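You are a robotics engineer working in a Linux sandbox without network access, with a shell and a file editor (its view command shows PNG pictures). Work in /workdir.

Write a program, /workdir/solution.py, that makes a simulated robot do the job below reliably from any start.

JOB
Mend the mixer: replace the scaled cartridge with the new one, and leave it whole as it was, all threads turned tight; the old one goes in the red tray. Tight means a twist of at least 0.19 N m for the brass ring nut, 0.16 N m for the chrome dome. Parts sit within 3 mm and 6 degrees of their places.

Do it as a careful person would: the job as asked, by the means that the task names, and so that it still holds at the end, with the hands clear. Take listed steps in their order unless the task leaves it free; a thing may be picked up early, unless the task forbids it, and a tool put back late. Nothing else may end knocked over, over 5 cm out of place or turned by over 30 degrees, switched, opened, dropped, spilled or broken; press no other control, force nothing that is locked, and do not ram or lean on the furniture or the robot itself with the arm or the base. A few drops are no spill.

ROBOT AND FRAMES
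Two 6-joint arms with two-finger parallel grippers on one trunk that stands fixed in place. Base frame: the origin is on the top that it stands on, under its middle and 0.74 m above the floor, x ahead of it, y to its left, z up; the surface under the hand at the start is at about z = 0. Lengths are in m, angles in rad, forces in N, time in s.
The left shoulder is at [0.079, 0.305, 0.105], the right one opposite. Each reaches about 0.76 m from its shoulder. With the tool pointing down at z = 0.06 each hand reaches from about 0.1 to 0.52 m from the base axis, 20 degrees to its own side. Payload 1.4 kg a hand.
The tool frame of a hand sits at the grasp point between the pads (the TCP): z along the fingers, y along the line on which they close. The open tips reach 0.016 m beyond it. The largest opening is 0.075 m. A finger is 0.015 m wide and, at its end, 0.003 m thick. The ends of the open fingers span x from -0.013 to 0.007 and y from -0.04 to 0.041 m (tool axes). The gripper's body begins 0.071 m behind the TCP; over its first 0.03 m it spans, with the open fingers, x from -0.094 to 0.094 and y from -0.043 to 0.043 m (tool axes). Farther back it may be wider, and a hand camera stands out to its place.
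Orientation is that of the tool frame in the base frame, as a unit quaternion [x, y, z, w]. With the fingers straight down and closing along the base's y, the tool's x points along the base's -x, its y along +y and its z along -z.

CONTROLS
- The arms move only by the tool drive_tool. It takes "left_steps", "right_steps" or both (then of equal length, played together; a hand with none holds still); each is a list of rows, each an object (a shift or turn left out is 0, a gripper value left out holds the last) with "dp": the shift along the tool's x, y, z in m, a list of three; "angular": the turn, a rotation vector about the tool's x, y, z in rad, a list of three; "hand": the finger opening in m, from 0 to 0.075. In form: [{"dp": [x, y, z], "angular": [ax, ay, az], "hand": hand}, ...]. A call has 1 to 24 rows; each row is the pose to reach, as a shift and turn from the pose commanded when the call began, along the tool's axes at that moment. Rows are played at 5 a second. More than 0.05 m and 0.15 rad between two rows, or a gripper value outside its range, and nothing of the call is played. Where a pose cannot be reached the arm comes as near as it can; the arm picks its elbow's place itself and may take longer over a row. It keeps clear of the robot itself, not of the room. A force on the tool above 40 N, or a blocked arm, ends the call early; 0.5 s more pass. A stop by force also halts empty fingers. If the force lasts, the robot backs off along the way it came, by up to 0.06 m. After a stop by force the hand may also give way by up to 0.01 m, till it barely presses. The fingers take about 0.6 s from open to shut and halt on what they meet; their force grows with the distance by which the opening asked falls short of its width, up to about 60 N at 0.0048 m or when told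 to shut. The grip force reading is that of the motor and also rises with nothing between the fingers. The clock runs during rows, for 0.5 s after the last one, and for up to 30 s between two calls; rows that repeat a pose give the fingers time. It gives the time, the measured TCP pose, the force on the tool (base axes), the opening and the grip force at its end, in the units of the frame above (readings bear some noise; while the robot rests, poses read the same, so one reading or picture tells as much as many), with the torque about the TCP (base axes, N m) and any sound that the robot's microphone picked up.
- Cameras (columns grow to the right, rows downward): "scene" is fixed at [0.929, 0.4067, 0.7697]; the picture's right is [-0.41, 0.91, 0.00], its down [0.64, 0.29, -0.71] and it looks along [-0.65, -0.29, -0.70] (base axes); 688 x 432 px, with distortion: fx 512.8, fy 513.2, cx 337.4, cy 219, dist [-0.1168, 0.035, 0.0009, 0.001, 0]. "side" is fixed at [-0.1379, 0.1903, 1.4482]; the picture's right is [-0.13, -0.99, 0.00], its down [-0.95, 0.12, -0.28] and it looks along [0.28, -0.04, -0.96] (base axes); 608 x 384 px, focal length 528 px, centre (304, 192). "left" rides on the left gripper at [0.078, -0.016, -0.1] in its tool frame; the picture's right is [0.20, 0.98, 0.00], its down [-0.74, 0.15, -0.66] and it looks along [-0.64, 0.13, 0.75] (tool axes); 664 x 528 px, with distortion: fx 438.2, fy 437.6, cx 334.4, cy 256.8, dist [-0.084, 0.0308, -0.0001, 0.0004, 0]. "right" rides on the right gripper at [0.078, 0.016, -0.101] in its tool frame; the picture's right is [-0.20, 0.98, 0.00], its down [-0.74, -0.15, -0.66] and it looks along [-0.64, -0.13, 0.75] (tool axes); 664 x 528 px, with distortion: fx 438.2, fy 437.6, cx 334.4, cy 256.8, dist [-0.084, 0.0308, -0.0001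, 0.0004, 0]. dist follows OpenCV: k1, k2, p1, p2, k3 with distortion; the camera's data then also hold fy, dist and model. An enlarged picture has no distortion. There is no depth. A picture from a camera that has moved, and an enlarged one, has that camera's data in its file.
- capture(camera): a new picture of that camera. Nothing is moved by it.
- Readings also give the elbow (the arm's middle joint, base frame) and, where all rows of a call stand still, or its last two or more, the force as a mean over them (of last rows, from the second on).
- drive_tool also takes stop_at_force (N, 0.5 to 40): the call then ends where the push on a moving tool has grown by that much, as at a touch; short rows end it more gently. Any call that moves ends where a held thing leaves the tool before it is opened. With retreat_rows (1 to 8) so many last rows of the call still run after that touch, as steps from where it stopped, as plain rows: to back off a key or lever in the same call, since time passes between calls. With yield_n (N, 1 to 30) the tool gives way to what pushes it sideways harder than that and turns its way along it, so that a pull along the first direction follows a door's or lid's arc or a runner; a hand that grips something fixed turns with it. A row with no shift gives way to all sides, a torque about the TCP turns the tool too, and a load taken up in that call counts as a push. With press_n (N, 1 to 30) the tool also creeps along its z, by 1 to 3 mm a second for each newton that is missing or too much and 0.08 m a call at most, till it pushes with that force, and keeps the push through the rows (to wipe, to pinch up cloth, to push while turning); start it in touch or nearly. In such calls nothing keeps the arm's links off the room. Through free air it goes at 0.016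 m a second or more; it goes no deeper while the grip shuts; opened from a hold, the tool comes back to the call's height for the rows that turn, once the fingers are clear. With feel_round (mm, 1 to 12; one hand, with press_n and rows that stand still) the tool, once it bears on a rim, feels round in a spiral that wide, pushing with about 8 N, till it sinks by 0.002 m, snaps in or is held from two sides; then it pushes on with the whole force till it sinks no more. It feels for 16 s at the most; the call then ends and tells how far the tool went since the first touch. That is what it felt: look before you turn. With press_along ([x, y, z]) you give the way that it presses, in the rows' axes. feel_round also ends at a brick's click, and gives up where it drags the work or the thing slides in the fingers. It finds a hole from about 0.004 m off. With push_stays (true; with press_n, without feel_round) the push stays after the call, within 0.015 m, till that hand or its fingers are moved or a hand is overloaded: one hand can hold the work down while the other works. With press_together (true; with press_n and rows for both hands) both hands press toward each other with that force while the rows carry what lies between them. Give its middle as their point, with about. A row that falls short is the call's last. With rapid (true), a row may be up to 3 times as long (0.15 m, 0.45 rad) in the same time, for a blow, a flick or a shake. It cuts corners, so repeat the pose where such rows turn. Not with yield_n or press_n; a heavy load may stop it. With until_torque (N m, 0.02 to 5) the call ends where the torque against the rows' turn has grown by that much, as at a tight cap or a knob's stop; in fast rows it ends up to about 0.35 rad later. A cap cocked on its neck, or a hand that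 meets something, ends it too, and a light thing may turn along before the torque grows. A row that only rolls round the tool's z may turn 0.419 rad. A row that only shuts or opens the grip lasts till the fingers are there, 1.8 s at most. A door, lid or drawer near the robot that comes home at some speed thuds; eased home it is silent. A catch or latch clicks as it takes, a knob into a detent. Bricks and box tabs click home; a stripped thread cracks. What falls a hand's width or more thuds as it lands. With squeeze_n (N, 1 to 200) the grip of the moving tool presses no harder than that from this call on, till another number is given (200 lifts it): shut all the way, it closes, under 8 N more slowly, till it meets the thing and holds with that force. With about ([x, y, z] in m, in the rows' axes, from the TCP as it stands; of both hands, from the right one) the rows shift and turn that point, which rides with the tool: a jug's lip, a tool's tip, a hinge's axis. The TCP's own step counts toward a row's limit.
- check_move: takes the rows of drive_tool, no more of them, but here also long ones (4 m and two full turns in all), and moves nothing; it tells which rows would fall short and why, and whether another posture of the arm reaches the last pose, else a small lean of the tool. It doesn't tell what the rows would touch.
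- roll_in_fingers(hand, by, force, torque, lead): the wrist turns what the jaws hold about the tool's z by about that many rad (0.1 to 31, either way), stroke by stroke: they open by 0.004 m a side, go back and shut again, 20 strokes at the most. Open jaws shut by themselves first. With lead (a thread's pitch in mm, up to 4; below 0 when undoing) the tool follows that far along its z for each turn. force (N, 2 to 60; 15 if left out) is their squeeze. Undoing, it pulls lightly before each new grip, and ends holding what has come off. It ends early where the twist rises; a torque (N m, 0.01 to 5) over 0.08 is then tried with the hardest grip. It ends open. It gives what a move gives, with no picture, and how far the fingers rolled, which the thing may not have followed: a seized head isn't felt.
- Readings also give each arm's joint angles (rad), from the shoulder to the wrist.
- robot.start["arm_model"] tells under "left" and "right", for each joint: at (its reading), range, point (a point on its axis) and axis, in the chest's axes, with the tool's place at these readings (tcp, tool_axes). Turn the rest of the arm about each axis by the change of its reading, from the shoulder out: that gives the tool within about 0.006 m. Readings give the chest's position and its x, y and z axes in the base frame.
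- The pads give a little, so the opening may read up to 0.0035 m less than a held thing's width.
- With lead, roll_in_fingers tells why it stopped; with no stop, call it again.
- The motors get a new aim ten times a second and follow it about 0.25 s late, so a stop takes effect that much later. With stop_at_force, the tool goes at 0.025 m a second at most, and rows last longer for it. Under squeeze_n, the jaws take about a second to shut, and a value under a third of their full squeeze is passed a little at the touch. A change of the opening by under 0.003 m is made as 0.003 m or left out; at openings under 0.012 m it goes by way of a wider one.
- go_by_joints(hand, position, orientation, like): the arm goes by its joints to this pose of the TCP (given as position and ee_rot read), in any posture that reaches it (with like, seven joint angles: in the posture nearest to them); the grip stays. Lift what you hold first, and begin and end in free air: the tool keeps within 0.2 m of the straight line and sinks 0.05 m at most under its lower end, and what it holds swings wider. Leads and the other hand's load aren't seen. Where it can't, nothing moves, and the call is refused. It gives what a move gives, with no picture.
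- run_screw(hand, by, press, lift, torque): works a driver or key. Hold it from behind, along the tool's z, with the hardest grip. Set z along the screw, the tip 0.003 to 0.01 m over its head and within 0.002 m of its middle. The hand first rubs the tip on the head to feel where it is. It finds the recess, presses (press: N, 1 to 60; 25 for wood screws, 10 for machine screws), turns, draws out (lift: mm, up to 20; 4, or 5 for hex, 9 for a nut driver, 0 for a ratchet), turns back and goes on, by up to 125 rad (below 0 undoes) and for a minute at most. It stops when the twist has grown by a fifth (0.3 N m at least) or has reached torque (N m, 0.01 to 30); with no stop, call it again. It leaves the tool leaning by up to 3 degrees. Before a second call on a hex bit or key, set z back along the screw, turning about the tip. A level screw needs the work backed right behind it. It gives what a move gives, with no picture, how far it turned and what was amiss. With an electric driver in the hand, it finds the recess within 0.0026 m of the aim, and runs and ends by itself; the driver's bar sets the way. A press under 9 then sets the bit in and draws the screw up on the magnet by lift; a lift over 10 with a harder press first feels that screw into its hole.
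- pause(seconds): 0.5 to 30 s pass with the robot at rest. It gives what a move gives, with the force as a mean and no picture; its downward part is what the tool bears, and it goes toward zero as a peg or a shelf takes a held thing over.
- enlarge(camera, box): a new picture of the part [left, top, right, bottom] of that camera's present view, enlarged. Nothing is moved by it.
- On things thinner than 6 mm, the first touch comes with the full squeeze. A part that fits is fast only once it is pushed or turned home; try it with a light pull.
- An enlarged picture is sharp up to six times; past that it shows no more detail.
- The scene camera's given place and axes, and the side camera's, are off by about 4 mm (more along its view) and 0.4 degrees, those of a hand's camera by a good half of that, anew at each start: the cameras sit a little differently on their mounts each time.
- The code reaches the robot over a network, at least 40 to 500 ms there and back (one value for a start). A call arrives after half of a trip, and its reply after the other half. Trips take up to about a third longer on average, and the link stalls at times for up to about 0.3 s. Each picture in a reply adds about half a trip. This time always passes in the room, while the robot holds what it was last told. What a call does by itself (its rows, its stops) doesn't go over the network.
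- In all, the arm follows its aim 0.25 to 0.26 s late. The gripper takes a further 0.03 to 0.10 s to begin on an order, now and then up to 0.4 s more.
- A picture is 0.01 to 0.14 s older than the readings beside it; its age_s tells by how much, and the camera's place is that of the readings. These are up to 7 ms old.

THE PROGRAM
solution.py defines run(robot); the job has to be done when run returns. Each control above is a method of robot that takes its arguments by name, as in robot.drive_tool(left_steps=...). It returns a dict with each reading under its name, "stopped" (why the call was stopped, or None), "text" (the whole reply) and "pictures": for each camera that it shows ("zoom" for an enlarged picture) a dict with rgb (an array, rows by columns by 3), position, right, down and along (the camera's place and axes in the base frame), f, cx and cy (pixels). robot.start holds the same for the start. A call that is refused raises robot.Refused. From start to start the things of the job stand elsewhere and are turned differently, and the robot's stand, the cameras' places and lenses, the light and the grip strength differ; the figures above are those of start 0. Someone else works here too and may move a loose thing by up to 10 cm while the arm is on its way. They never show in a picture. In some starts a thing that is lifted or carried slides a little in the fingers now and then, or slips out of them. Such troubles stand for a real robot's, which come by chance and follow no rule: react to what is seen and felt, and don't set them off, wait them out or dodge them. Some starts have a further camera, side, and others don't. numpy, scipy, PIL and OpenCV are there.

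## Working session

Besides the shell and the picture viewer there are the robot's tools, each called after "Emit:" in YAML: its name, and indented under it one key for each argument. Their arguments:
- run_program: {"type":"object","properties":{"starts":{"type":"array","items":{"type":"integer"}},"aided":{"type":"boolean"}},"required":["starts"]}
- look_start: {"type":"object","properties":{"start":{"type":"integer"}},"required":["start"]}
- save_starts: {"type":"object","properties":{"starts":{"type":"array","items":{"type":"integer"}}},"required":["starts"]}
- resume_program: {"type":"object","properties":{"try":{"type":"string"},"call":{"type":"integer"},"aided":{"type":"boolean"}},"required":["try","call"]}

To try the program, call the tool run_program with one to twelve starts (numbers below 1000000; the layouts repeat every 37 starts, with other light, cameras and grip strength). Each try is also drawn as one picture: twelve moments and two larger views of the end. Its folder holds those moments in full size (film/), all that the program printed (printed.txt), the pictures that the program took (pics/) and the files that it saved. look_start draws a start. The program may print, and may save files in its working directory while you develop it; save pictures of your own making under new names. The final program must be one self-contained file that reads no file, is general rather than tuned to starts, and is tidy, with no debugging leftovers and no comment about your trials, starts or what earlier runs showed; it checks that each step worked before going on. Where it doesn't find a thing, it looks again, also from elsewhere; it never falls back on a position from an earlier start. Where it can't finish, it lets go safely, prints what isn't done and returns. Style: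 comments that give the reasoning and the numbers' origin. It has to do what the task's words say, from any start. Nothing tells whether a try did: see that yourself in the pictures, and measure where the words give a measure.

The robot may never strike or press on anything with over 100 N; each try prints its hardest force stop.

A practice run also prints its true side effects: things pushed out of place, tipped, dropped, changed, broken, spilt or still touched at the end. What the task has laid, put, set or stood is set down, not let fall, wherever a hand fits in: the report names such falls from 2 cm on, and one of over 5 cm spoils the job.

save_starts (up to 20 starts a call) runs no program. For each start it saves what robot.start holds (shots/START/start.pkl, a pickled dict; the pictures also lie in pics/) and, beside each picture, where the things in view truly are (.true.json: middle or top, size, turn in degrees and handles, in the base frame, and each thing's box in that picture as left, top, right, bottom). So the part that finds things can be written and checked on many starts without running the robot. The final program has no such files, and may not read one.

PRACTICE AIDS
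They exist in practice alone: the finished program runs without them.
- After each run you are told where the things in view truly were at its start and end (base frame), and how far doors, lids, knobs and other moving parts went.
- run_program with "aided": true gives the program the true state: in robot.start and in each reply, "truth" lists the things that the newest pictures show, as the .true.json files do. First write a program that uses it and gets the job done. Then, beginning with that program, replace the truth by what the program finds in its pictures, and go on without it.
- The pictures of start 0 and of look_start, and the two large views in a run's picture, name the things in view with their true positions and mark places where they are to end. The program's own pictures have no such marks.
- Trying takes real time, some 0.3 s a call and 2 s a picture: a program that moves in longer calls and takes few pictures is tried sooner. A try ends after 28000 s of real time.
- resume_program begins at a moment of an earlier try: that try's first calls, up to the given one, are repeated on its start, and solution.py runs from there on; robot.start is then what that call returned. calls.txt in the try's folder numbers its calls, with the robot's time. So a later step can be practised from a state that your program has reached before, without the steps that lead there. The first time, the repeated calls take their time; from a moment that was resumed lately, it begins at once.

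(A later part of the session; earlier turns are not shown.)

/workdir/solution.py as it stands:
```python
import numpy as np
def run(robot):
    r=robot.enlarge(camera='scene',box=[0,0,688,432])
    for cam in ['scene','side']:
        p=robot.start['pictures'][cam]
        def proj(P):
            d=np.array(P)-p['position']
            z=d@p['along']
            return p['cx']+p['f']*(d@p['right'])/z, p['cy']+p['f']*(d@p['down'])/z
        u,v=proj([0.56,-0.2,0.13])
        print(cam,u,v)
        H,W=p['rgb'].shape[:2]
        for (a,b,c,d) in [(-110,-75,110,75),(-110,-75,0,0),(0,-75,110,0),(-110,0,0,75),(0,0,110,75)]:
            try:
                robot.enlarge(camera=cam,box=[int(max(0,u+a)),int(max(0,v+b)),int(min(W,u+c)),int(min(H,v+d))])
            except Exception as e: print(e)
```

View /workdir/m.png

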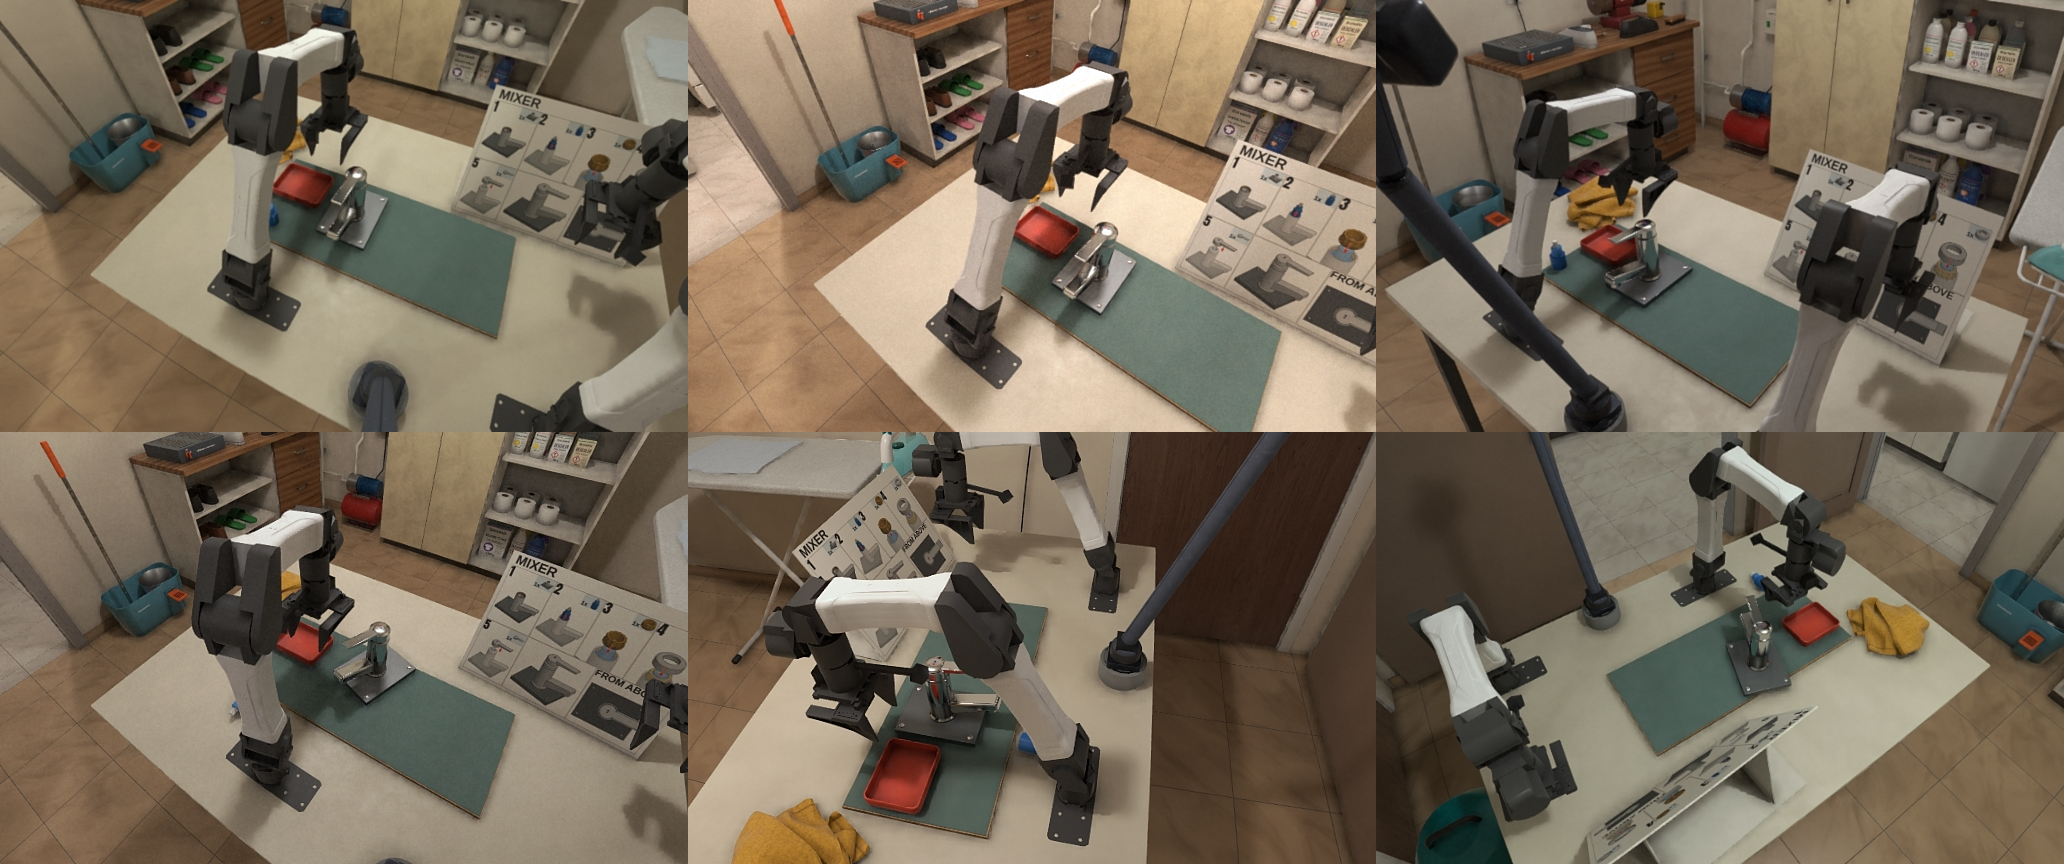

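```bash
cd /workdir; cat > lib0.py <<'E'
import numpy as np, cv2, math
from scipy.spatial.transform import Rotation as Rot
DOWN=np.array([[-1.,0,0],[0,1,0],[0,0,-1]])
def Rz(a): return Rot.from_rotvec([0,0,a]).as_matrix()
def Ry(a): return Rot.from_rotvec([0,a,0]).as_matrix()
def Rx(a): return Rot.from_rotvec([a,0,0]).as_matrix()
class Arm:
    def __init__(s,robot,side):
        s.robot=robot; s.side=side; s.take(robot.start)
        s.cp=s.p.copy(); s.cR=s.R.copy()
    def take(s,r):
        s.r=r
        s.p=np.array(r[s.side+'_position']); s.R=Rot.from_quat(r[s.side+'_ee_rot']).as_matrix()
        s.w=r[s.side+'_width']; s.F=np.array(r[s.side+'_ft_force']); s.T=np.array(r[s.side+'_wrist_torque']); s.q=np.array(r[s.side+'_joint angles'])
    def show(s,tag=''):
        e=Rot.from_matrix(s.R@s.cR.T).as_rotvec()
        print(f"{tag} t={s.r['t']:.1f} p={np.round(s.p,4)} err={np.round((s.p-s.cp)*1000,1)} rerr={np.round(np.degrees(e),1)} F={s.F} T={s.T} w={s.w} g={s.r[s.side+'_gripper_force']} q={np.round(s.q,2)} stop={s.r.get('stopped')}")
    def move(s,p=None,R=None,hand=None,step=0.03,astep=0.12,hold=0,**kw):
        p=s.cp if p is None else np.array(p,float); R=s.cR if R is None else R
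        while True:
            dp=s.cR.T@(p-s.cp); rv=Rot.from_matrix(s.cR.T@R).as_rotvec()
            n=max(1,int(math.ceil(max(np.linalg.norm(dp)/step,np.linalg.norm(rv)/astep))))
            m=min(n,24-hold)
            rows=[dict(dp=(dp*(i+1)/n).tolist(),angular=(rv*(i+1)/n).tolist()) for i in range(m)]
            if hand is not None:
                for r in rows: r['hand']=hand
            if m==n: rows+= [rows[-1]]*hold
            r=s.robot.drive_tool(**{s.side+'_steps':rows},**kw)
            s.take(r)
            s.cp=s.cp+s.cR@dp*m/n; s.cR=s.cR@Rot.from_rotvec(rv*m/n).as_matrix()
            if r['stopped'] or m==n: return r
def proj(p,P):
    d=np.array(P)-p['position']
    z=d@p['along']
    return p['cx']+p['f']*(d@p['right'])/z, p['cy']+p['f']*(d@p['down'])/z
E
cat > e1.py <<'E'
def run(robot):
    L=Arm(robot,'left'); R=Arm(robot,'right')
    r=R.move([0.25,-0.45,0.25],DOWN); R.show('r')
    print(r['text']); print(r.keys(), r['pictures'].keys())
    p=robot.start['pictures']['scene']
    for box in [[490,130,688,360],[510,140,610,220],[590,150,688,240],[490,200,600,290],[580,230,688,330]]:
        robot.enlarge(camera='scene',box=box)
    # right hand cam look at leaflet
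    R.move([0.3,-0.2,0.3],DOWN); 
    R.move([0.33,-0.15,0.25],Ry(-1.6)@DOWN); R.show('r')
    robot.capture(camera='right')
    L.move([0.35,0.3,0.3],DOWN); L.show('l')
    for x in [0.25,0.3,0.35]:
        L.move([x,0.195,0.23],DOWN); L.show('l')
        robot.capture(camera='left')
E
cat lib0.py e1.py > solution.py
```

```text
(no output)
```

Emit:
run_program:
  starts: [12]

```text
start 12: the program ran to its end; ended at 14 s after 16 calls; force stops 1, the hardest at 58 N; side effects: none; picture: runs/004_start12/film.png
truly, at the start (base frame, m): new cartridge middle [0.228, 0.402, 0.047], turned -3.0 degrees; chrome dome middle [0.335, 0.195, 0.126], turned -180.0 degrees; tap lever middle [0.299, 0.195, 0.152], turned -180.0 degrees; scrap top [0.36, 0.345, 0.014], turned -90.0 degrees; red tray middle [0.36, 0.345, 0.023], turned -90.0 degrees; basin mixer middle [0.317, 0.195, 0.064], turned -180.0 degrees; tap board middle [0.32, 0.12, 0.005], turned -90.0 degrees; basin mixer leaflet middle [0.574, -0.143, 0.133], turned -87.0 degrees; yellow t-shirt middle [0.49, 0.532, 0.022], its own corners (two of the hem, then the upper outer ends) [[0.513, 0.481, 0.003], [0.484, 0.536, 0.002], [0.552, 0.564, 0.001], [0.375, 0.488, 0.002]], the middle of its top edge [0.455, 0.577, 0.002], 22% lying open
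truly, at the end (base frame, m): new cartridge middle [0.228, 0.402, 0.047], turned -3.0 degrees; chrome dome middle [0.335, 0.195, 0.126], turned 180.0 degrees; tap lever middle [0.299, 0.195, 0.152], turned 180.0 degrees; scrap top [0.36, 0.345, 0.014], turned -90.0 degrees; basin mixer middle [0.317, 0.195, 0.064], turned 180.0 degrees; red tray middle [0.36, 0.345, 0.023], turned -90.0 degrees; basin mixer leaflet middle [0.574, -0.143, 0.133], turned -87.0 degrees; tap board middle [0.32, 0.12, 0.005], turned -90.0 degrees; yellow t-shirt middle [0.49, 0.532, 0.022], its own corners (two of the hem, then the upper outer ends) [[0.513, 0.481, 0.003], [0.484, 0.536, 0.002], [0.552, 0.564, 0.001], [0.375, 0.488, 0.002]], the middle of its top edge [0.455, 0.577, 0.002], 22% lying open
002, 1.0, -0.001, 0.002]
left_ft_force: [0.2, -0.2, 0.7]
left_wrist_torque: [0.01, -0.01, -0.01]
left_width: 0.0751
left_gripper_force: 0.1
left_joint angles: [0.003, 0.435, 0.0, 1.267, 1.436, 1.569, 0.0]
left_elbow: [0.191, 0.2989, 0.3442]
right_position: [0.3484, -0.3511, 0.1709]
right_ee_rot: [0.003, 1.0, 0.001, 0.002]
right_ft_force: [2.4, -1.2, 1.7]
right_wrist_torque: [0.0, -0.02, -0.05]
right_width: 0.0751
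right_gripper_force: 0.0
right_joint angles: [-0.154, 0.262, 0.0, 1.344, 1.532, 1.569, -0.148]
right_elbow: [0.147, -0.3139, 0.3601]
right hand out of reach, approached as far as the arm can: row 4 (row 4: joint 4 at its end (1 is at the shoulder); short by 0.024 m and 0.0 rad)
right joints allow a turn about the tool's z of: [2.269, -1.92]
chest position: [-0.0001, 0.0001, 0.105]
chest axes: [[1.0, 0.0, 0.0], [0.0, 1.0, 0.0], [0.0, 0.0, 1.0]]
head pan, tilt: [0.661, 0.82]
dict_keys(['stopped', 'text', 't', 'left_position', 'left_ee_rot', 'left_ft_force', 'left_wrist_torque', 'left_width', 'left_gripper_force', 'left_joint angles', 'left_elbow', 'right_position', 'right_ee_rot', 'right_ft_force', 'right_wrist_torque', 'right_width', 'right_gripper_force', 'right_joint angles', 'right_elbow', 'right hand out of reach, approached as far as the arm can', "right joints allow a turn about the tool's z of", 'chest position', 'chest axes', 'head pan, tilt', 'pictures']) dict_keys([])
r t=7.5 p=[ 0.3817 -0.2825  0.1247] err=[  51.7 -132.5 -125.3] rerr=[0.1 0.2 0.2] F=[-0.6 -1.6  2.6] T=[0.01 0.04 0.03] w=0.0751 g=0.0 q=[ 0.11 -0.46  0.    3.06 -1.06  1.68  0.  ] stop=None
l t=9.0 p=[0.3909 0.2985 0.157 ] err=[  40.9   -1.5 -143. ] rerr=[-0.1 -0.2 -0.2] F=[-1.3 -0.6 -2. ] T=[ 0.01 -0.01  0.02] w=0.0751 g=0.1 q=[0.   0.42 0.   1.19 1.53 1.57 0.  ] stop=None
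l t=10.7 p=[0.3651 0.2548 0.1253] err=[ 115.1   59.8 -104.7] rerr=[ 3.4 -8.6  0.5] F=[-0.9  2.   0.6] T=[-0.01 -0.01  0.04] w=0.0747 g=0.1 q=[0.17 0.18 0.   1.62 1.21 1.66 0.17] stop=stopped in row 5 (left hand): the force on the tool passed its limit at 58 N (the readings are from after the stop); the commanded pose is now the measured one
l t=12.1 p=[0.409  0.2529 0.1308] err=[109.   57.9 -99.2] rerr=[ 2.8 -7.2  0.5] F=[-6.5  0.  -3.3] T=[ 0.03 -0.04 -0.02] w=0.0751 g=0.0 q=[0.15 0.37 0.   1.34 1.31 1.64 0.15] stop=None
l t=13.5 p=[0.4582 0.2532 0.1372] err=[108.2  58.2 -92.8] rerr=[ 2.8 -7.3  0.5] F=[-7.7  1.7 -3.6] T=[ 0.03 -0.09  0.03] w=0.0751 g=0.1 q=[0.13 0.61 0.   0.97 1.45 1.64 0.13] stop=None
```

```bash
cd /workdir; ls runs/004_start12 runs/004_start12/pics; cat runs/004_start12/calls.txt | cut -c1-200; head -c 1500 runs/004_start12/printed.txt; python3 -c "
from PIL import Image
import glob
for f in sorted(glob.glob('runs/004_start12/pics/*.png')): print(f, Image.open(f).size)"
```

```text
runs/004_start12:
calls.txt
film
film.png
pics
printed.txt
solution.py

runs/004_start12/pics:
000_left.json
000_left.png
000_right.json
000_right.png
000_scene.json
000_scene.png
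000_side.json
000_side.png
002_zoom.json
002_zoom.png
003_zoom.json
003_zoom.png
004_zoom.json
004_zoom.png
005_zoom.json
005_zoom.png
006_zoom.json
006_zoom.png
010_right.json
010_right.png
013_left.json
013_left.png
015_left.json
015_left.png
018_left.json
018_left.png
1 1.5 s drive_tool
2 1.7 s enlarge
3 2.0 s enlarge
4 2.3 s enlarge
5 2.6 s enlarge
6 2.9 s enlarge
7 4.0 s drive_tool
8 7.5 s drive_tool
9 7.8 s capture
10 9.0 s drive_tool
11 10.7 s drive_tool
12 10.9 s capture
13 12.1 s drive_tool
14 12.3 s capture
15 13.5 s drive_tool
16 13.8 s capture
r t=1.5 p=[ 0.3484 -0.3511  0.1709] err=[ 98.4  98.9 -79.1] rerr=[ 0.1 -0.2 -0.3] F=[ 2.4 -1.2  1.7] T=[ 0.   -0.02 -0.05] w=0.0751 g=0.0 q=[-0.15  0.26  0.    1.34  1.53  1.57 -0.15] stop=None
t: 1.5
left_position: [0.3987, 0.2981, 0.1317]
left_ee_rot: [0.002, 1.0, -0.001, 0.002]
left_ft_force: [0.2, -0.2, 0.7]
left_wrist_torque: [0.01, -0.01, -0.01]
left_width: 0.0751
left_gripper_force: 0.1
left_joint angles: [0.003, 0.435, 0.0, 1.267, 1.436, 1.569, 0.0]
left_elbow: [0.191, 0.2989, 0.3442]
right_position: [0.3484, -0.3511, 0.1709]
right_ee_rot: [0.003, 1.0, 0.001, 0.002]
right_ft_force: [2.4, -1.2, 1.7]
right_wrist_torque: [0.0, -0.02, -0.05]
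right_width: 0.0751
right_gripper_force: 0.0
right_joint angles: [-0.154, 0.262, 0.0, 1.344, 1.532, 1.569, -0.148]
right_elbow: [0.147, -0.3139, 0.3601]
right hand out of reach, approached as far as the arm can: row 4 (row 4: joint 4 at its end (1 is at the shoulder); short by 0.024 m and 0.0 rad)
right joints allow a turn about the tool's z of: [2.269, -1.92]
chest position: [-0.0001, 0.0001, 0.105]
chest axes: [[1.0, 0.0, 0.0], [0.0, 1.0, 0.0], [0.0, 0.0, 1.0]]
head pan, tilt: [0.661, 0.82]
dict_keys(['stopped', 'text', 't', 'left_position', 'left_ee_rot', 'left_ft_force', 'left_wrist_torque', 'left_width', 'left_gripper_force', 'left_joint angles', 'left_elbow', 'right_position', 'right_ee_rot', 'right_ft_force', 'right_wrist_torque', 'right_width', 'right_gripper_force', 'right_joint angles', 'right_elbow', 'right hand out of reacruns/004_start12/pics/000_left.png (664, 528)
runs/004_start12/pics/000_right.png (664, 528)
runs/004_start12/pics/000_scene.png (688, 432)
runs/004_start12/pics/000_side.png (608, 384)
runs/004_start12/pics/002_zoom.png (688, 433)
runs/004_start12/pics/003_zoom.png (688, 433)
runs/004_start12/pics/004_zoom.png (688, 433)
runs/004_start12/pics/005_zoom.png (688, 433)
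runs/004_start12/pics/006_zoom.png (688, 433)
runs/004_start12/pics/010_right.png (664, 528)
runs/004_start12/pics/013_left.png (664, 528)
runs/004_start12/pics/015_left.png (664, 528)
runs/004_start12/pics/018_left.png (664, 528)
```

```bash
cd /workdir; cat > mont.py <<'E'
import sys
from PIL import Image, ImageDraw
def mont(files,cols,out='/workdir/m.png',scale=1.0):
    ims=[Image.open(f).convert('RGB') for f in files]
    ims=[i.resize((int(i.width*scale),int(i.height*scale)),Image.LANCZOS) for i in ims]
    w=max(i.width for i in ims); h=max(i.height for i in ims)
    rows=(len(ims)+cols-1)//cols
    im=Image.new('RGB',(w*cols,h*rows))
    for k,i in enumerate(ims):
        im.paste(i,(w*(k%cols),h*(k//cols)))
        ImageDraw.Draw(im).text((w*(k%cols)+3,h*(k//cols)+3),files[k].split('/')[-1],fill=(255,255,0))
    im.save(out)
if __name__=='__main__':
    mont(sys.argv[3:],int(sys.argv[1]),scale=float(sys.argv[2]))
E
python3 mont.py 2 1 runs/004_start12/pics/00[3-6]_zoom.png
```

```text
(no output)
```

View /workdir/m.png

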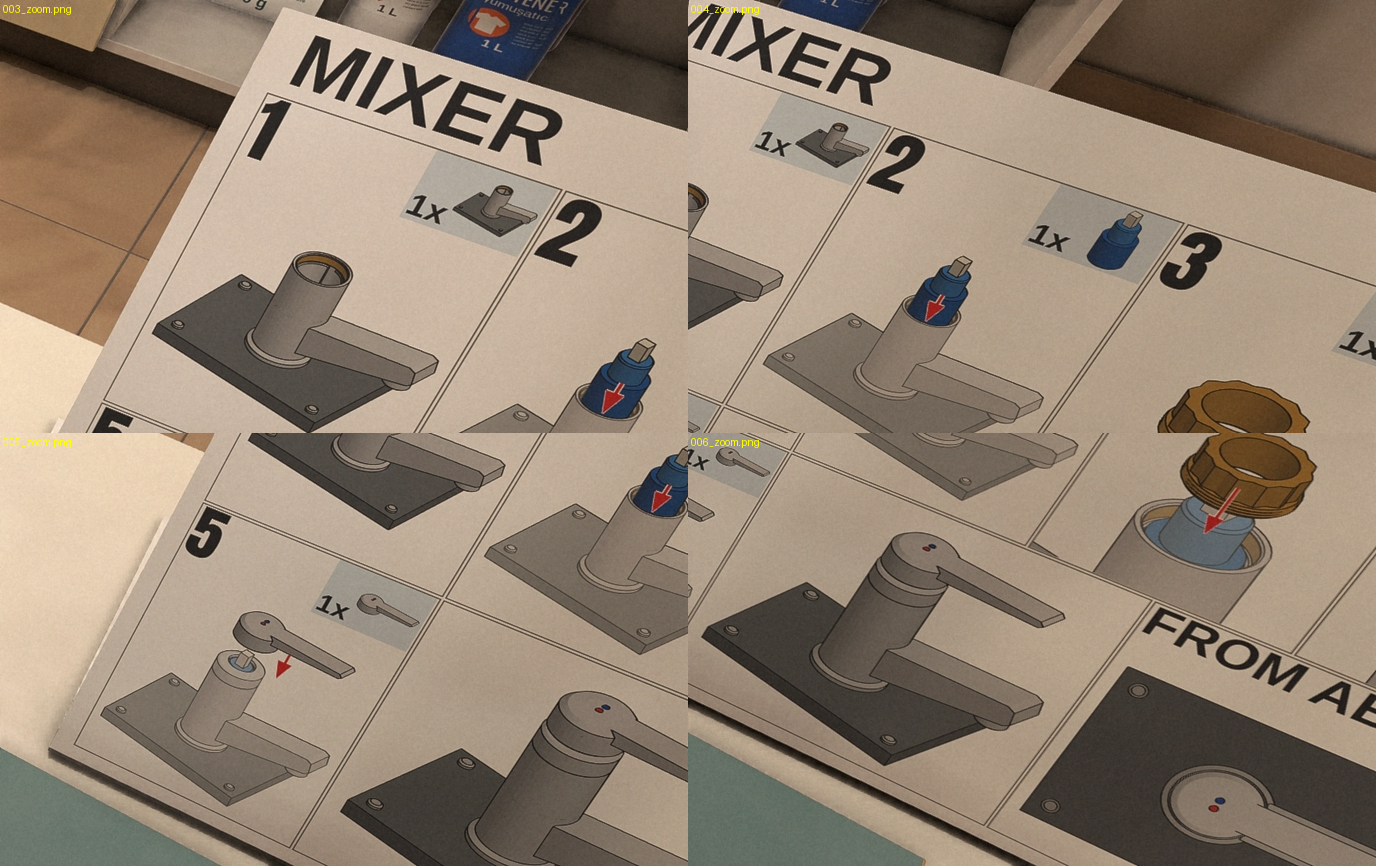

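```bash
cd /workdir; python3 mont.py 2 1 runs/004_start12/pics/{000_left,010_right,013_left,018_left}.png
```

```text
(no output)
```

View /workdir/m.png

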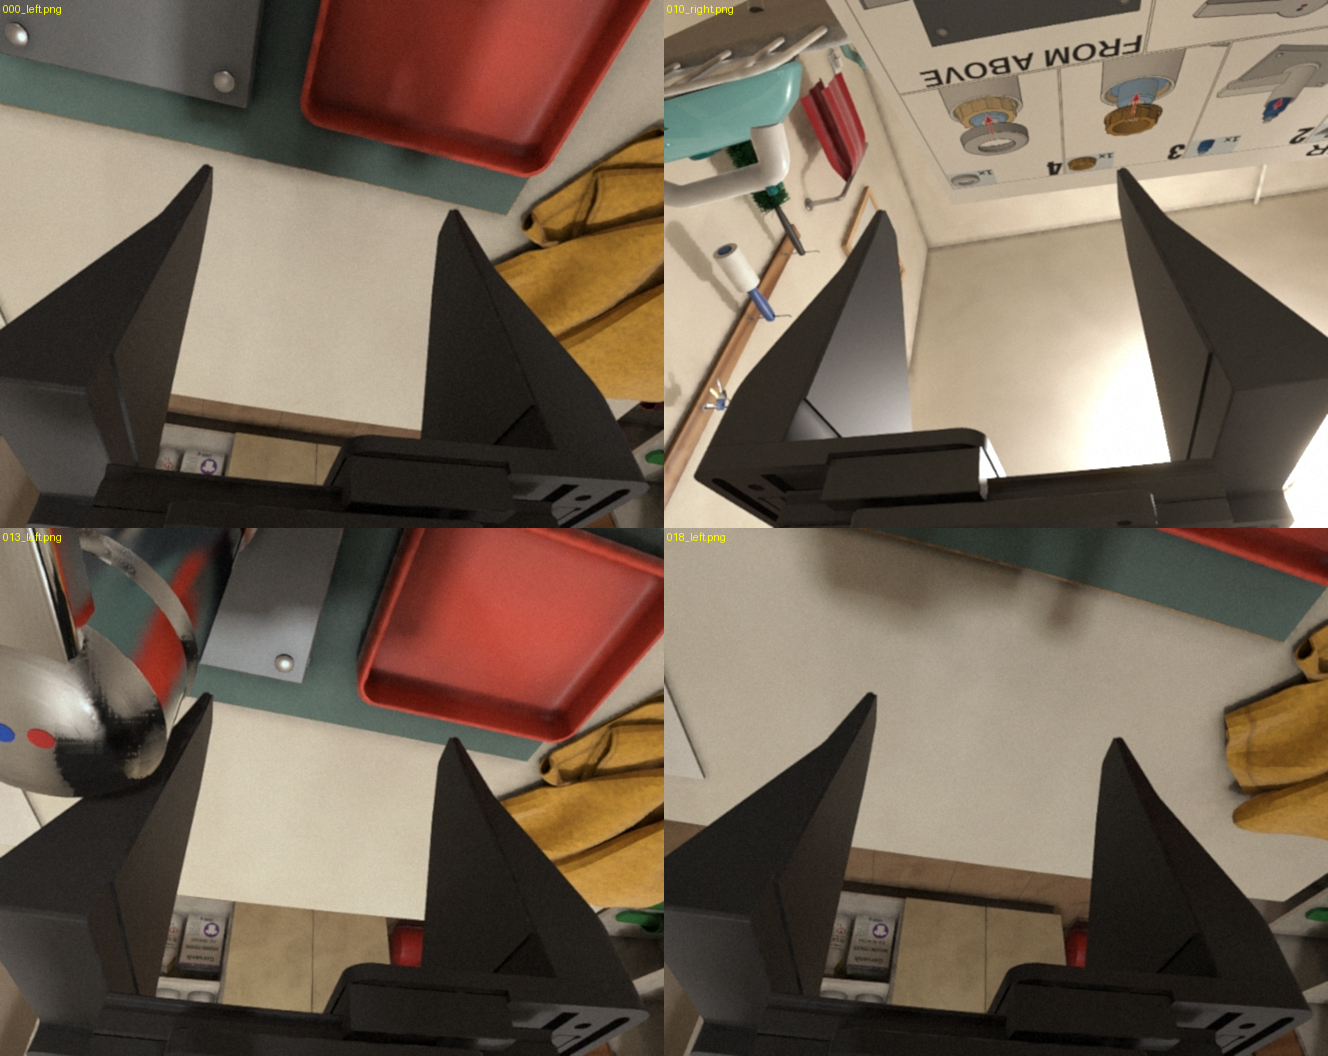

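```bash
cd /workdir; cat > kin.py <<'E'
import numpy as np, pickle
from scipy.spatial.transform import Rotation as Rot
DOWN=np.array([[-1.,0,0],[0,1,0],[0,0,-1]])
def Rz(a): return Rot.from_rotvec([0,0,a]).as_matrix()
def Ry(a): return Rot.from_rotvec([0,a,0]).as_matrix()
def Rx(a): return Rot.from_rotvec([a,0,0]).as_matrix()
def rod(v):
    th=np.linalg.norm(v)
    if th<1e-12: return np.eye(3)
    k=v/th; K=np.array([[0,-k[2],k[1]],[k[2],0,-k[0]],[-k[1],k[0],0]])
    return np.eye(3)+np.sin(th)*K+(1-np.cos(th))*K@K
class Kin:
    def __init__(s,start,side):
        m=start['arm_model'][side]; idx=[0,1,3,4,5,6]; s.idx=idx
        c=np.array(start['chest position'])
        s.at=np.array(m['at'])[idx]; s.rng=np.array(m['range'])[idx]
        s.pt=np.array(m['point'])[idx]+c; s.ax=np.array(m['axis'])[idx]; s.ax/=np.linalg.norm(s.ax,axis=1)[:,None]
        s.p0=np.array(m['tcp'])+c; s.R0=Rot.from_matrix(np.array(m['tool_axes']).T).as_matrix()
    def fk(s,q,full=False):
        R=np.eye(3); t=np.zeros(3); P=[];A=[]
        for i in range(6):
            P.append(R@s.pt[i]+t); A.append(R@s.ax[i])
            Ri=rod(s.ax[i]*(q[i]-s.at[i])); t=t+R@(s.pt[i]-Ri@s.pt[i]); R=R@Ri
        p=R@s.p0+t; Rt=R@s.R0
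        if full: return p,Rt,np.array(P),np.array(A)
        return p,Rt
    def ik(s,p,R,q=None):
        q=s.at.copy() if q is None else q.copy()
        for it in range(60):
            pp,RR,P,A=s.fk(q,True)
            e=np.r_[p-pp,Rot.from_matrix(R@RR.T).as_rotvec()]
            if np.abs(e).max()<1e-6: break
            J=np.r_[np.cross(A,pp-P).T,A.T]
            dq=np.linalg.solve(J.T@J+1e-5*np.eye(6),J.T@e)
            q+=dq*min(1,0.4/np.abs(dq).max())
        return q,np.abs(e).max()
    def margin(s,q): return np.minimum(q-s.rng[:,0],s.rng[:,1]-q)
if __name__=='__main__':
    np.set_printoptions(precision=4,suppress=True,linewidth=160)
    d=pickle.load(open('shots/12/start.pkl','rb'))
    K=Kin(d,'left')
    print(K.at); print(K.fk(np.array([0,0,np.pi/2,np.pi/2,np.pi/2,0]),True))
    for M in [(0.335,0.195),(0.382,0.247)]:
        for yaw in range(-150,151,30):
            zs=[z for z in np.arange(0.1,0.25,0.002) if (lambda r:r[1]<1e-4 and K.margin(r[0]).min()>0)(K.ik(np.array([*M,z]),Rz(np.radians(yaw))@DOWN))]
            q,_=K.ik(np.array([*M,0.15]),Rz(np.radians(yaw))@DOWN)
            print(M,yaw,max(zs) if zs else None,q)
E
python3 kin.py
```

```text
[0.004  0.4349 1.2668 1.4368 1.5685 0.0007]
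(array([0.2808, 0.3001, 0.1887]), array([[-1.    ,  0.0001, -0.    ],
       [ 0.0001,  1.    , -0.0001],
       [ 0.    , -0.0001, -1.    ]]), array([[0.0599, 0.3001, 0.0641],
       [0.0799, 0.3001, 0.105 ],
       [0.0798, 0.3   , 0.3691],
       [0.3249, 0.3   , 0.4291],
       [0.3644, 0.3001, 0.355 ],
       [0.3249, 0.3001, 0.3198]]), array([[ 0.    ,  0.    , -1.    ],
       [ 0.0001,  1.    ,  0.    ],
       [ 0.0001,  1.    ,  0.    ],
       [ 0.0001,  1.    ,  0.    ],
       [ 1.    , -0.0001, -0.    ],
       [ 0.    ,  0.0001,  1.    ]]))
(0.335, 0.195) -150 None [ 0.4925 -0.0088  1.7352  1.4153  1.5709 -2.1254]
(0.335, 0.195) -120 0.17800000000000007 [ 0.515   0.0744  1.6491  1.4181  1.5709 -1.5793]
(0.335, 0.195) -90 0.17600000000000007 [ 0.4967  0.1596  1.5535  1.4286  1.5709 -1.074 ]
(0.335, 0.195) -60 0.17200000000000007 [ 0.4491  0.2261  1.4735  1.4419  1.5709 -0.598 ]
(0.335, 0.195) -30 0.17000000000000007 [ 0.3854  0.259   1.4324  1.4502  1.5709 -0.1381]
(0.335, 0.195) 0 0.17000000000000007 [0.3181 0.2506 1.4429 1.448  1.5709 0.3182]
(0.335, 0.195) 30 0.17200000000000007 [0.2593 0.203  1.5018 1.4367 1.5709 0.783 ]
(0.335, 0.195) 60 0.17600000000000007 [0.2218 0.1269 1.5911 1.4236 1.5709 1.2691]
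(0.335, 0.195) 90 0.17800000000000007 [0.2187 0.0397 1.6858 1.416  1.5709 1.7895]
(0.335, 0.195) 120 None [ 0.259  -0.036   1.7617  1.4159  1.571   2.3534]
(0.335, 0.195) 150 None [ 0.3375 -0.0762  1.7995  1.4183  1.571   2.9556]
(0.382, 0.247) -150 None [ 0.2587  0.0856  1.637   1.4191  1.5709 -2.3592]
(0.382, 0.247) -120 0.17400000000000007 [ 0.2952  0.1625  1.5501  1.4291  1.5709 -1.7991]
(0.382, 0.247) -90 0.17000000000000007 [ 0.2928  0.2527  1.4403  1.4486  1.5709 -1.2779]
(0.382, 0.247) -60 0.16400000000000006 [ 0.2591  0.3332  1.3353  1.4731  1.5709 -0.788 ]
(0.382, 0.247) -30 0.16000000000000006 [ 0.2055  0.3845  1.2649  1.4921  1.5709 -0.318 ]
(0.382, 0.247) 0 0.15800000000000006 [0.144  0.3931 1.2529 1.4956 1.5709 0.1441]
(0.382, 0.247) 30 0.16200000000000006 [0.0861 0.3566 1.3035 1.4814 1.5709 0.6098]
(0.382, 0.247) 60 0.16800000000000007 [0.0435 0.2849 1.3991 1.4575 1.5709 1.0908]
(0.382, 0.247) 90 0.17400000000000007 [0.0283 0.1958 1.5106 1.4352 1.5709 1.5992]
(0.382, 0.247) 120 None [0.0501 0.1111 1.6088 1.4216 1.5709 2.1445]
(0.382, 0.247) 150 None [0.1093 0.0546 1.6702 1.4167 1.571  2.7274]
```

```bash
cd /workdir; cat > lib1.py <<'E'
import numpy as np, cv2, math, pickle
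from scipy.spatial.transform import Rotation as Rot
np.set_printoptions(precision=4,suppress=True,linewidth=200)
DOWN=np.array([[-1.,0,0],[0,1,0],[0,0,-1]])
def rod(v): return cv2.Rodrigues(np.asarray(v,float))[0]
def log(R): return Rot.from_matrix(R).as_rotvec()
def Rz(a): return rod([0,0,a])
def Ry(a): return rod([0,a,0])
def Rx(a): return rod([a,0,0])
def unit(v): v=np.asarray(v,float); return v/np.linalg.norm(v)
class Kin:
    def __init__(s,start,side):
        m=start['arm_model'][side]; idx=[0,1,3,4,5,6]; s.idx=idx
        c=np.array(start['chest position'])
        s.at=np.array(m['at'])[idx]; s.rng=np.array(m['range'])[idx]
        s.pt=np.array(m['point'])[idx]+c; s.ax=np.array(m['axis'])[idx]; s.ax/=np.linalg.norm(s.ax,axis=1)[:,None]
        s.p0=np.array(m['tcp'])+c; s.R0=Rot.from_matrix(np.array(m['tool_axes']).T).as_matrix()
    def fk(s,q,full=False):
        R=np.eye(3); t=np.zeros(3); P=[];A=[]
        for i in range(6):
            P.append(R@s.pt[i]+t); A.append(R@s.ax[i])
            Ri=rod(s.ax[i]*(q[i]-s.at[i])); t=t+R@(s.pt[i]-Ri@s.pt[i]); R=R@Ri
        p=R@s.p0+t; Rt=R@s.R0
        if full: return p,Rt,np.array(P),np.array(A)
        return p,Rt
    def ik(s,p,R,q=None):
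        q=s.at.copy() if q is None else q.copy()
        for it in range(40):
            pp,RR,P,A=s.fk(q,True)
            e=np.r_[p-pp,log(R@RR.T)]
            if np.abs(e).max()<1e-6: break
            J=np.r_[np.cross(A,pp-P).T,A.T]
            dq=np.linalg.solve(J.T@J+1e-6*np.eye(6),J.T@e)
            q+=dq*min(1,0.4/np.abs(dq).max())
        return q,np.abs(e).max()
    def margin(s,q): return np.minimum(q-s.rng[:,0],s.rng[:,1]-q)
class Arm:
    def __init__(s,robot,side,start=None):
        s.robot=robot; s.side=side; start=start or robot.start; s.take(start); s.K=Kin(start,side) if 'arm_model' in start else Kin(pickle.loads(START),side)
        s.cp=s.p.copy(); s.cR=s.R.copy()
        if side in start['pictures']:
            pic=start['pictures'][side]
            s.camp=s.R.T@(np.array(pic['position'])-s.p); s.camR=Rot.from_matrix(s.R.T@np.array([pic['right'],pic['down'],pic['along']]).T).as_matrix()
    def take(s,r):
        s.r=r
        s.p=np.array(r[s.side+'_position']); s.R=Rot.from_quat(r[s.side+'_ee_rot']).as_matrix()
        s.w=r[s.side+'_width']; s.F=np.array(r[s.side+'_ft_force']); s.T=np.array(r[s.side+'_wrist_torque']); s.q=np.array(r[s.side+'_joint angles'])[[0,1,3,4,5,6]]
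    def show(s,tag=''):
        e=log(s.R@s.cR.T)
        print(f"{tag} t={s.r['t']:.1f} p={np.round(s.p,4)} err={np.round((s.p-s.cp)*1000,1)} rerr={np.round(np.degrees(e),1)} F={s.F} T={s.T} w={s.w} g={s.r[s.side+'_gripper_force']} q={np.round(s.q,2)} stop={s.r.get('stopped')}", [k+':'+str(v) for k,v in s.r.items() if 'reach' in k or 'sound' in k or 'heard' in k])
    def play(s,poses,hand=None,**kw):
        for k in range(0,len(poses),24):
            ch=poses[k:k+24]
            rows=[dict(dp=(s.cR.T@(p-s.cp)).tolist(),angular=log(s.cR.T@R).tolist()) for p,R in ch]
            if hand is not None:
                for r in rows: r['hand']=hand
            r=s.robot.drive_tool(**{s.side+'_steps':rows},**kw); s.take(r)
            s.cp,s.cR=ch[-1][0].copy(),ch[-1][1].copy()
            if r['stopped']:
                if 'commanded pose is now the measured' in r['stopped']: s.cp,s.cR=s.p.copy(),s.R.copy()
                return r
        return r
    def move(s,p=None,R=None,hand=None,step=0.03,astep=0.12,hold=0,**kw):
        p=s.cp if p is None else np.array(p,float); R=s.cR if R is None else R
        rv=log(s.cR.T@R); dp=p-s.cp
        n=max(1,int(math.ceil(max(np.linalg.norm(dp)/step,np.linalg.norm(rv)/astep))))
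        poses=[(s.cp+dp*(i+1)/n,s.cR@rod(rv*(i+1)/n)) for i in range(n)]
        return s.play(poses+poses[-1:]*hold,hand,**kw)
    def joints(s,q,hand=None,hold=1,**kw):
        q0,_=s.K.ik(s.cp,s.cR,s.q)
        n=1
        while True:
            poses=[s.K.fk(q0+(q-q0)*i/n) for i in range(n+1)]
            if all(np.linalg.norm(a[0]-b[0])<0.04 and np.linalg.norm(log(a[1].T@b[1]))<0.13 for a,b in zip(poses,poses[1:])): break
            n+=1
        return s.play(poses[1:]+poses[-1:]*hold,hand,**kw)
    def view(s,c,t,spin=None):
        """joint angles that put the camera at c looking at t"""
        c=np.array(c,float); z=unit(np.array(t)-c); x=unit(np.cross(z,[1,0.01,0.02])); Rc=np.c_[x,np.cross(z,x),z]
        best=[]
        for a in np.radians(np.arange(0,360,10)):
            R=Rc@Rz(a)@s.camR.T; p=c-R@s.camp
            q,e=s.K.ik(p,R)
            m=s.K.margin(q).min()
            if e<1e-4 and m>0.03: best.append((min(m,0.3),np.degrees(a),q,p,R))
        return best
E
cat > t.py <<'E'
from lib1 import *
d=pickle.load(open('shots/12/start.pkl','rb'))
L=Arm(None,'left',d)
print(L.camp,L.camR)
for c,t in [((0.335,0.195,0.40),(0.335,0.195,0)),((0.25,0.35,0.35),(0.25,0.35,0)),((0.15,0.3,0.35),(0.15,0.3,0)),((0.3,0.3,0.45),(0.3,0.3,0))]:
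    print(c)
    for b in L.view(c,t): print('  ',round(b[0],2),round(b[1]),b[2],b[3],b[4][:,2])
E
python3 t.py
```

```text
[ 0.0784 -0.0171 -0.1012] [[ 0.204  -0.7385 -0.6426]
 [ 0.979   0.1539  0.1339]
 [-0.     -0.6564  0.7544]]
(0.335, 0.195, 0.4)
   0.11 60 [-0.0749 -0.2788  1.7736  1.2789  0.9417  1.9451] [0.3373 0.1896 0.271 ] [ 0.3339 -0.5651 -0.7544]
   0.12 70 [-0.1056 -0.1535  1.6643  1.4158  0.8824  1.6962] [0.3364 0.1892 0.271 ] [ 0.2307 -0.6145 -0.7544]
(0.25, 0.35, 0.35)
   0.12 10 [-0.949  -0.7647  2.2032  1.3362  0.9412  1.9434] [0.2557 0.3483 0.221 ] [ 0.6475 -0.1075 -0.7544]
   0.11 20 [-1.0086 -0.6243  2.1471  1.4284  0.8763  1.6576] [0.2553 0.3473 0.221 ] [ 0.619  -0.2183 -0.7544]
(0.15, 0.3, 0.35)
(0.3, 0.3, 0.45)
```

```bash
cd /workdir; cat > e2.py <<'E'
def zoom_at(robot,cam,pic,P,half):
    u,v=proj(pic,P); H,W=pic['rgb'].shape[:2]; h=half*H/W
    u=min(max(u,half),W-half); v=min(max(v,h),H-h)
    return robot.enlarge(camera=cam,box=[int(u-half),int(v-h),int(u+half),int(v+h)])['pictures']['zoom']
def proj(p,P):
    d=np.array(P)-p['position']
    z=d@p['along']; x=(d@p['right'])/z; y=(d@p['down'])/z
    k=p.get('dist',[0,0]); r2=x*x+y*y; s=1+k[0]*r2+k[1]*r2*r2
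    return p['cx']+p['f']*x*s, p['cy']+p['f']*y*s
def run(robot):
    L=Arm(robot,'left'); R=Arm(robot,'right')
    M=np.array([0.335,0.195,0])
    for cam in ['scene','side']:
        zoom_at(robot,cam,robot.start['pictures'][cam],L.p+[0,0,0.05],90)
    L.move(L.cp+[0,0,0.02]); L.show('l')
    L.move(L.cp+[0,0,0.12],Ry(-0.6)@DOWN,hold=2); L.show('l')
    data=[]
    def shot(A,zoomP=None,half=110):
        pic=robot.capture(camera=A.side)['pictures'][A.side]
        data.append(dict(side=A.side,q=A.q,p=A.p,R=A.R,pic=pic,F=A.F))
        if zoomP is not None:
            z=zoom_at(robot,A.side,pic,zoomP,half)
            data.append(dict(side=A.side,q=A.q,p=A.p,R=A.R,pic=z,F=A.F))
    for c,t in [((0.335,0.195,0.40),(0.335,0.195,0)),((0.335,0.3,0.36),(0.335,0.195,0)),((0.3,0.08,0.36),(0.335,0.195,0)),((0.2,0.22,0.36),(0.37,0.195,0)),((0.22,0.12,0.34),(0.36,0.21,0)),((0.25,0.33,0.34),(0.36,0.19,0)),((0.25,0.35,0.36),(0.25,0.38,0))]:
        b=[x for x in L.view(c,t) if x[3][2]>0.21]
        if not b: print('none',c); continue
        b=max(b,key=lambda x:x[0])
        L.joints(b[2],hold=2); L.show('l'); shot(L)
    shot(L,[0.228,0.402,0.05],70)
    # right hand side views
    R.move(R.cp+[-0.06,0,0.03]); R.show('r')
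    for c,t in [((0.27,-0.03,0.2),(0.335,0.195,0.1)),((0.33,0.0,0.15),(0.335,0.195,0.12))]:
        b=[x for x in R.view(c,t) if x[3][2]>0.1]
        for x in b: print('  ',round(x[0],2),round(x[1]),x[2],x[3],x[4][:,2])
    pickle.dump(data,open('data.pkl','wb'))
E
cat lib1.py e2.py > solution.py; cat > t.py <<'E'
from lib1 import *
d=pickle.load(open('shots/12/start.pkl','rb'))
L=Arm(None,'left',d);R=Arm(None,'right',d)
for c,t in [((0.335,0.195,0.40),(0.335,0.195,0)),((0.335,0.3,0.36),(0.335,0.195,0)),((0.3,0.08,0.36),(0.335,0.195,0)),((0.2,0.22,0.36),(0.37,0.195,0)),((0.22,0.12,0.34),(0.36,0.21,0)),((0.25,0.33,0.34),(0.36,0.19,0)),((0.25,0.35,0.36),(0.25,0.38,0))]:
    b=[x for x in L.view(c,t) if x[3][2]>0.21]
    if not b: print('none',c); continue
    b=max(b,key=lambda x:x[0]); print('  ',round(b[0],2),round(b[1]),b[2],b[3],b[4][:,2])
for c,t in [((0.33,0.0,0.15),(0.335,0.195,0.12))]:
    b=[x for x in R.view(c,t)]
    for x in b: print('  ',round(x[0],2),round(x[1]),x[2],x[3],x[4][:,2])
E
python3 t.py
```

```text
   0.12 70 [-0.1056 -0.1535  1.6643  1.4158  0.8824  1.6962] [0.3364 0.1892 0.271 ] [ 0.2307 -0.6145 -0.7544]
   0.29 50 [-0.4586 -0.2498  2.0149  1.2508  0.6294  1.7449] [0.3382 0.2591 0.2375] [ 0.424  -0.6923 -0.5839]
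   0.17 80 [ 0.3467 -0.1739  1.6864  1.2938  1.2661  1.8875] [0.3123 0.1135 0.2359] [ 0.1931 -0.3889 -0.9008]
   0.3 60 [-0.3615 -0.8567  2.3526  1.008   0.6716  1.7311] [0.2571 0.2066 0.2449] [ 0.6232 -0.6014 -0.4999]
   0.3 80 [ 0.2546 -0.5577  2.073   1.0698  1.2225  1.7093] [0.2681 0.1449 0.2227] [ 0.3944 -0.4555 -0.7981]
   0.3 310 [ 0.6502 -0.6271  2.1444  1.1868  2.1693 -1.7284] [0.2911 0.2871 0.2253] [ 0.6196  0.2364 -0.7485]
   0.15 10 [-0.9629 -0.7524  2.1521  1.3277  0.9808  1.9074] [0.2557 0.359  0.2313] [ 0.6477 -0.0434 -0.7606]
   0.2 0 [ 1.1843  0.4483  2.2941 -1.0672  1.9288 -1.8581] [0.339  0.1265 0.1306] [ 0.6757  0.7307 -0.0976]
   0.3 10 [ 1.1881  0.3578  2.2444 -0.8042  1.9321 -1.6826] [0.3389 0.1264 0.1296] [ 0.6683  0.7135 -0.2105]
   0.3 20 [ 1.1813  0.2944  2.1691 -0.5462  1.9053 -1.512 ] [0.3387 0.1262 0.1286] [ 0.6411  0.6973 -0.3206]
   0.3 30 [ 1.1645  0.2598  2.0742 -0.3056  1.8514 -1.3528] [0.3383 0.1261 0.1277] [ 0.5951  0.6825 -0.4244]
   0.3 40 [ 1.1388  0.2513  1.9657 -0.0879  1.7746 -1.209 ] [0.3377 0.126  0.1269] [ 0.5315  0.6696 -0.5188]
   0.3 50 [ 1.1058  0.2651  1.8483  0.1067  1.6799 -1.0817] [0.337  0.1259 0.1262] [ 0.4524  0.659  -0.6009]
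   0.3 60 [ 1.0672  0.2974  1.7247  0.2807  1.5721 -0.97  ] [0.3362 0.1258 0.1256] [ 0.3601  0.651  -0.6682]
   0.3 70 [ 1.0249  0.3451  1.5968  0.4379  1.4553 -0.8721] [0.3352 0.1258 0.1252] [ 0.2575  0.6459 -0.7187]
   0.3 80 [ 0.9807  0.4061  1.4653  0.5825  1.333  -0.786 ] [0.3343 0.1258 0.1249] [ 0.1476  0.6437 -0.7509]
   0.3 90 [ 0.9363  0.4788  1.3305  0.7177  1.208  -0.7098] [0.3333 0.1258 0.1248] [ 0.0338  0.6447 -0.7637]
   0.3 100 [ 0.8931  0.5617  1.192   0.8468  1.0822 -0.6415] [0.3323 0.1258 0.1249] [-0.0804  0.6487 -0.7568]
   0.3 110 [ 0.8522  0.6543  1.049   0.9725  0.9572 -0.5798] [0.3313 0.1259 0.1251] [-0.1917  0.6556 -0.7304]
   0.3 120 [ 0.8146  0.7562  0.8994  1.0976  0.8338 -0.5233] [0.3304 0.126  0.1255] [-0.2965  0.6652 -0.6853]
   0.3 130 [ 0.7809  0.869   0.7383  1.2259  0.7125 -0.471 ] [0.3295 0.1261 0.1261] [-0.3917  0.6773 -0.6228]
   0.17 140 [ 0.7515  0.9998  0.5489  1.367   0.5934 -0.4222] [0.3288 0.1262 0.1268] [-0.4744  0.6914 -0.5449]
```

```bash
cd /workdir; python3 - <<'E'
s=open('lib1.py').read()
s=s.replace('''        n=1
        while True:
            poses=[s.K.fk(q0+(q-q0)*i/n) for i in range(n+1)]
''','''        n=1
        floor=min(s.cp[2],s.K.fk(q)[0][2],0.23)-0.002
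        for k in np.arange(0,1,0.1):
            path=lambda u:q0+(q-q0)*u-np.array([0,0,0,k,0,0])*np.sin(np.pi*u)
            if min(s.K.fk(path(u))[0][2] for u in np.linspace(0,1,21))>floor: break
        while True:
            poses=[s.K.fk(path(i/n)) for i in range(n+1)]
''')
open('lib1.py','w').write(s)
s=open('e2.py').read()
s=s[:s.index("    # right hand side views")]+'''
    R.move(R.cp+[-0.08,0.03,0.03]); R.show('r')
    for c,t in [((0.25,-0.06,0.2),(0.335,0.195,0.07)),((0.31,-0.05,0.15),(0.335,0.195,0.09))]:
        b=[x for x in R.view(c,t) if x[3][2]>0.1 and 55<x[1]<65]
        R.joints(b[0][2],hold=2); R.show('r'); shot(R,[0.335,0.195,0.13],90)
    pickle.dump(data,open('data.pkl','wb'))
'''
open('e2.py','w').write(s)
E
cat lib1.py e2.py > solution.py
```

```text
(no output)
```

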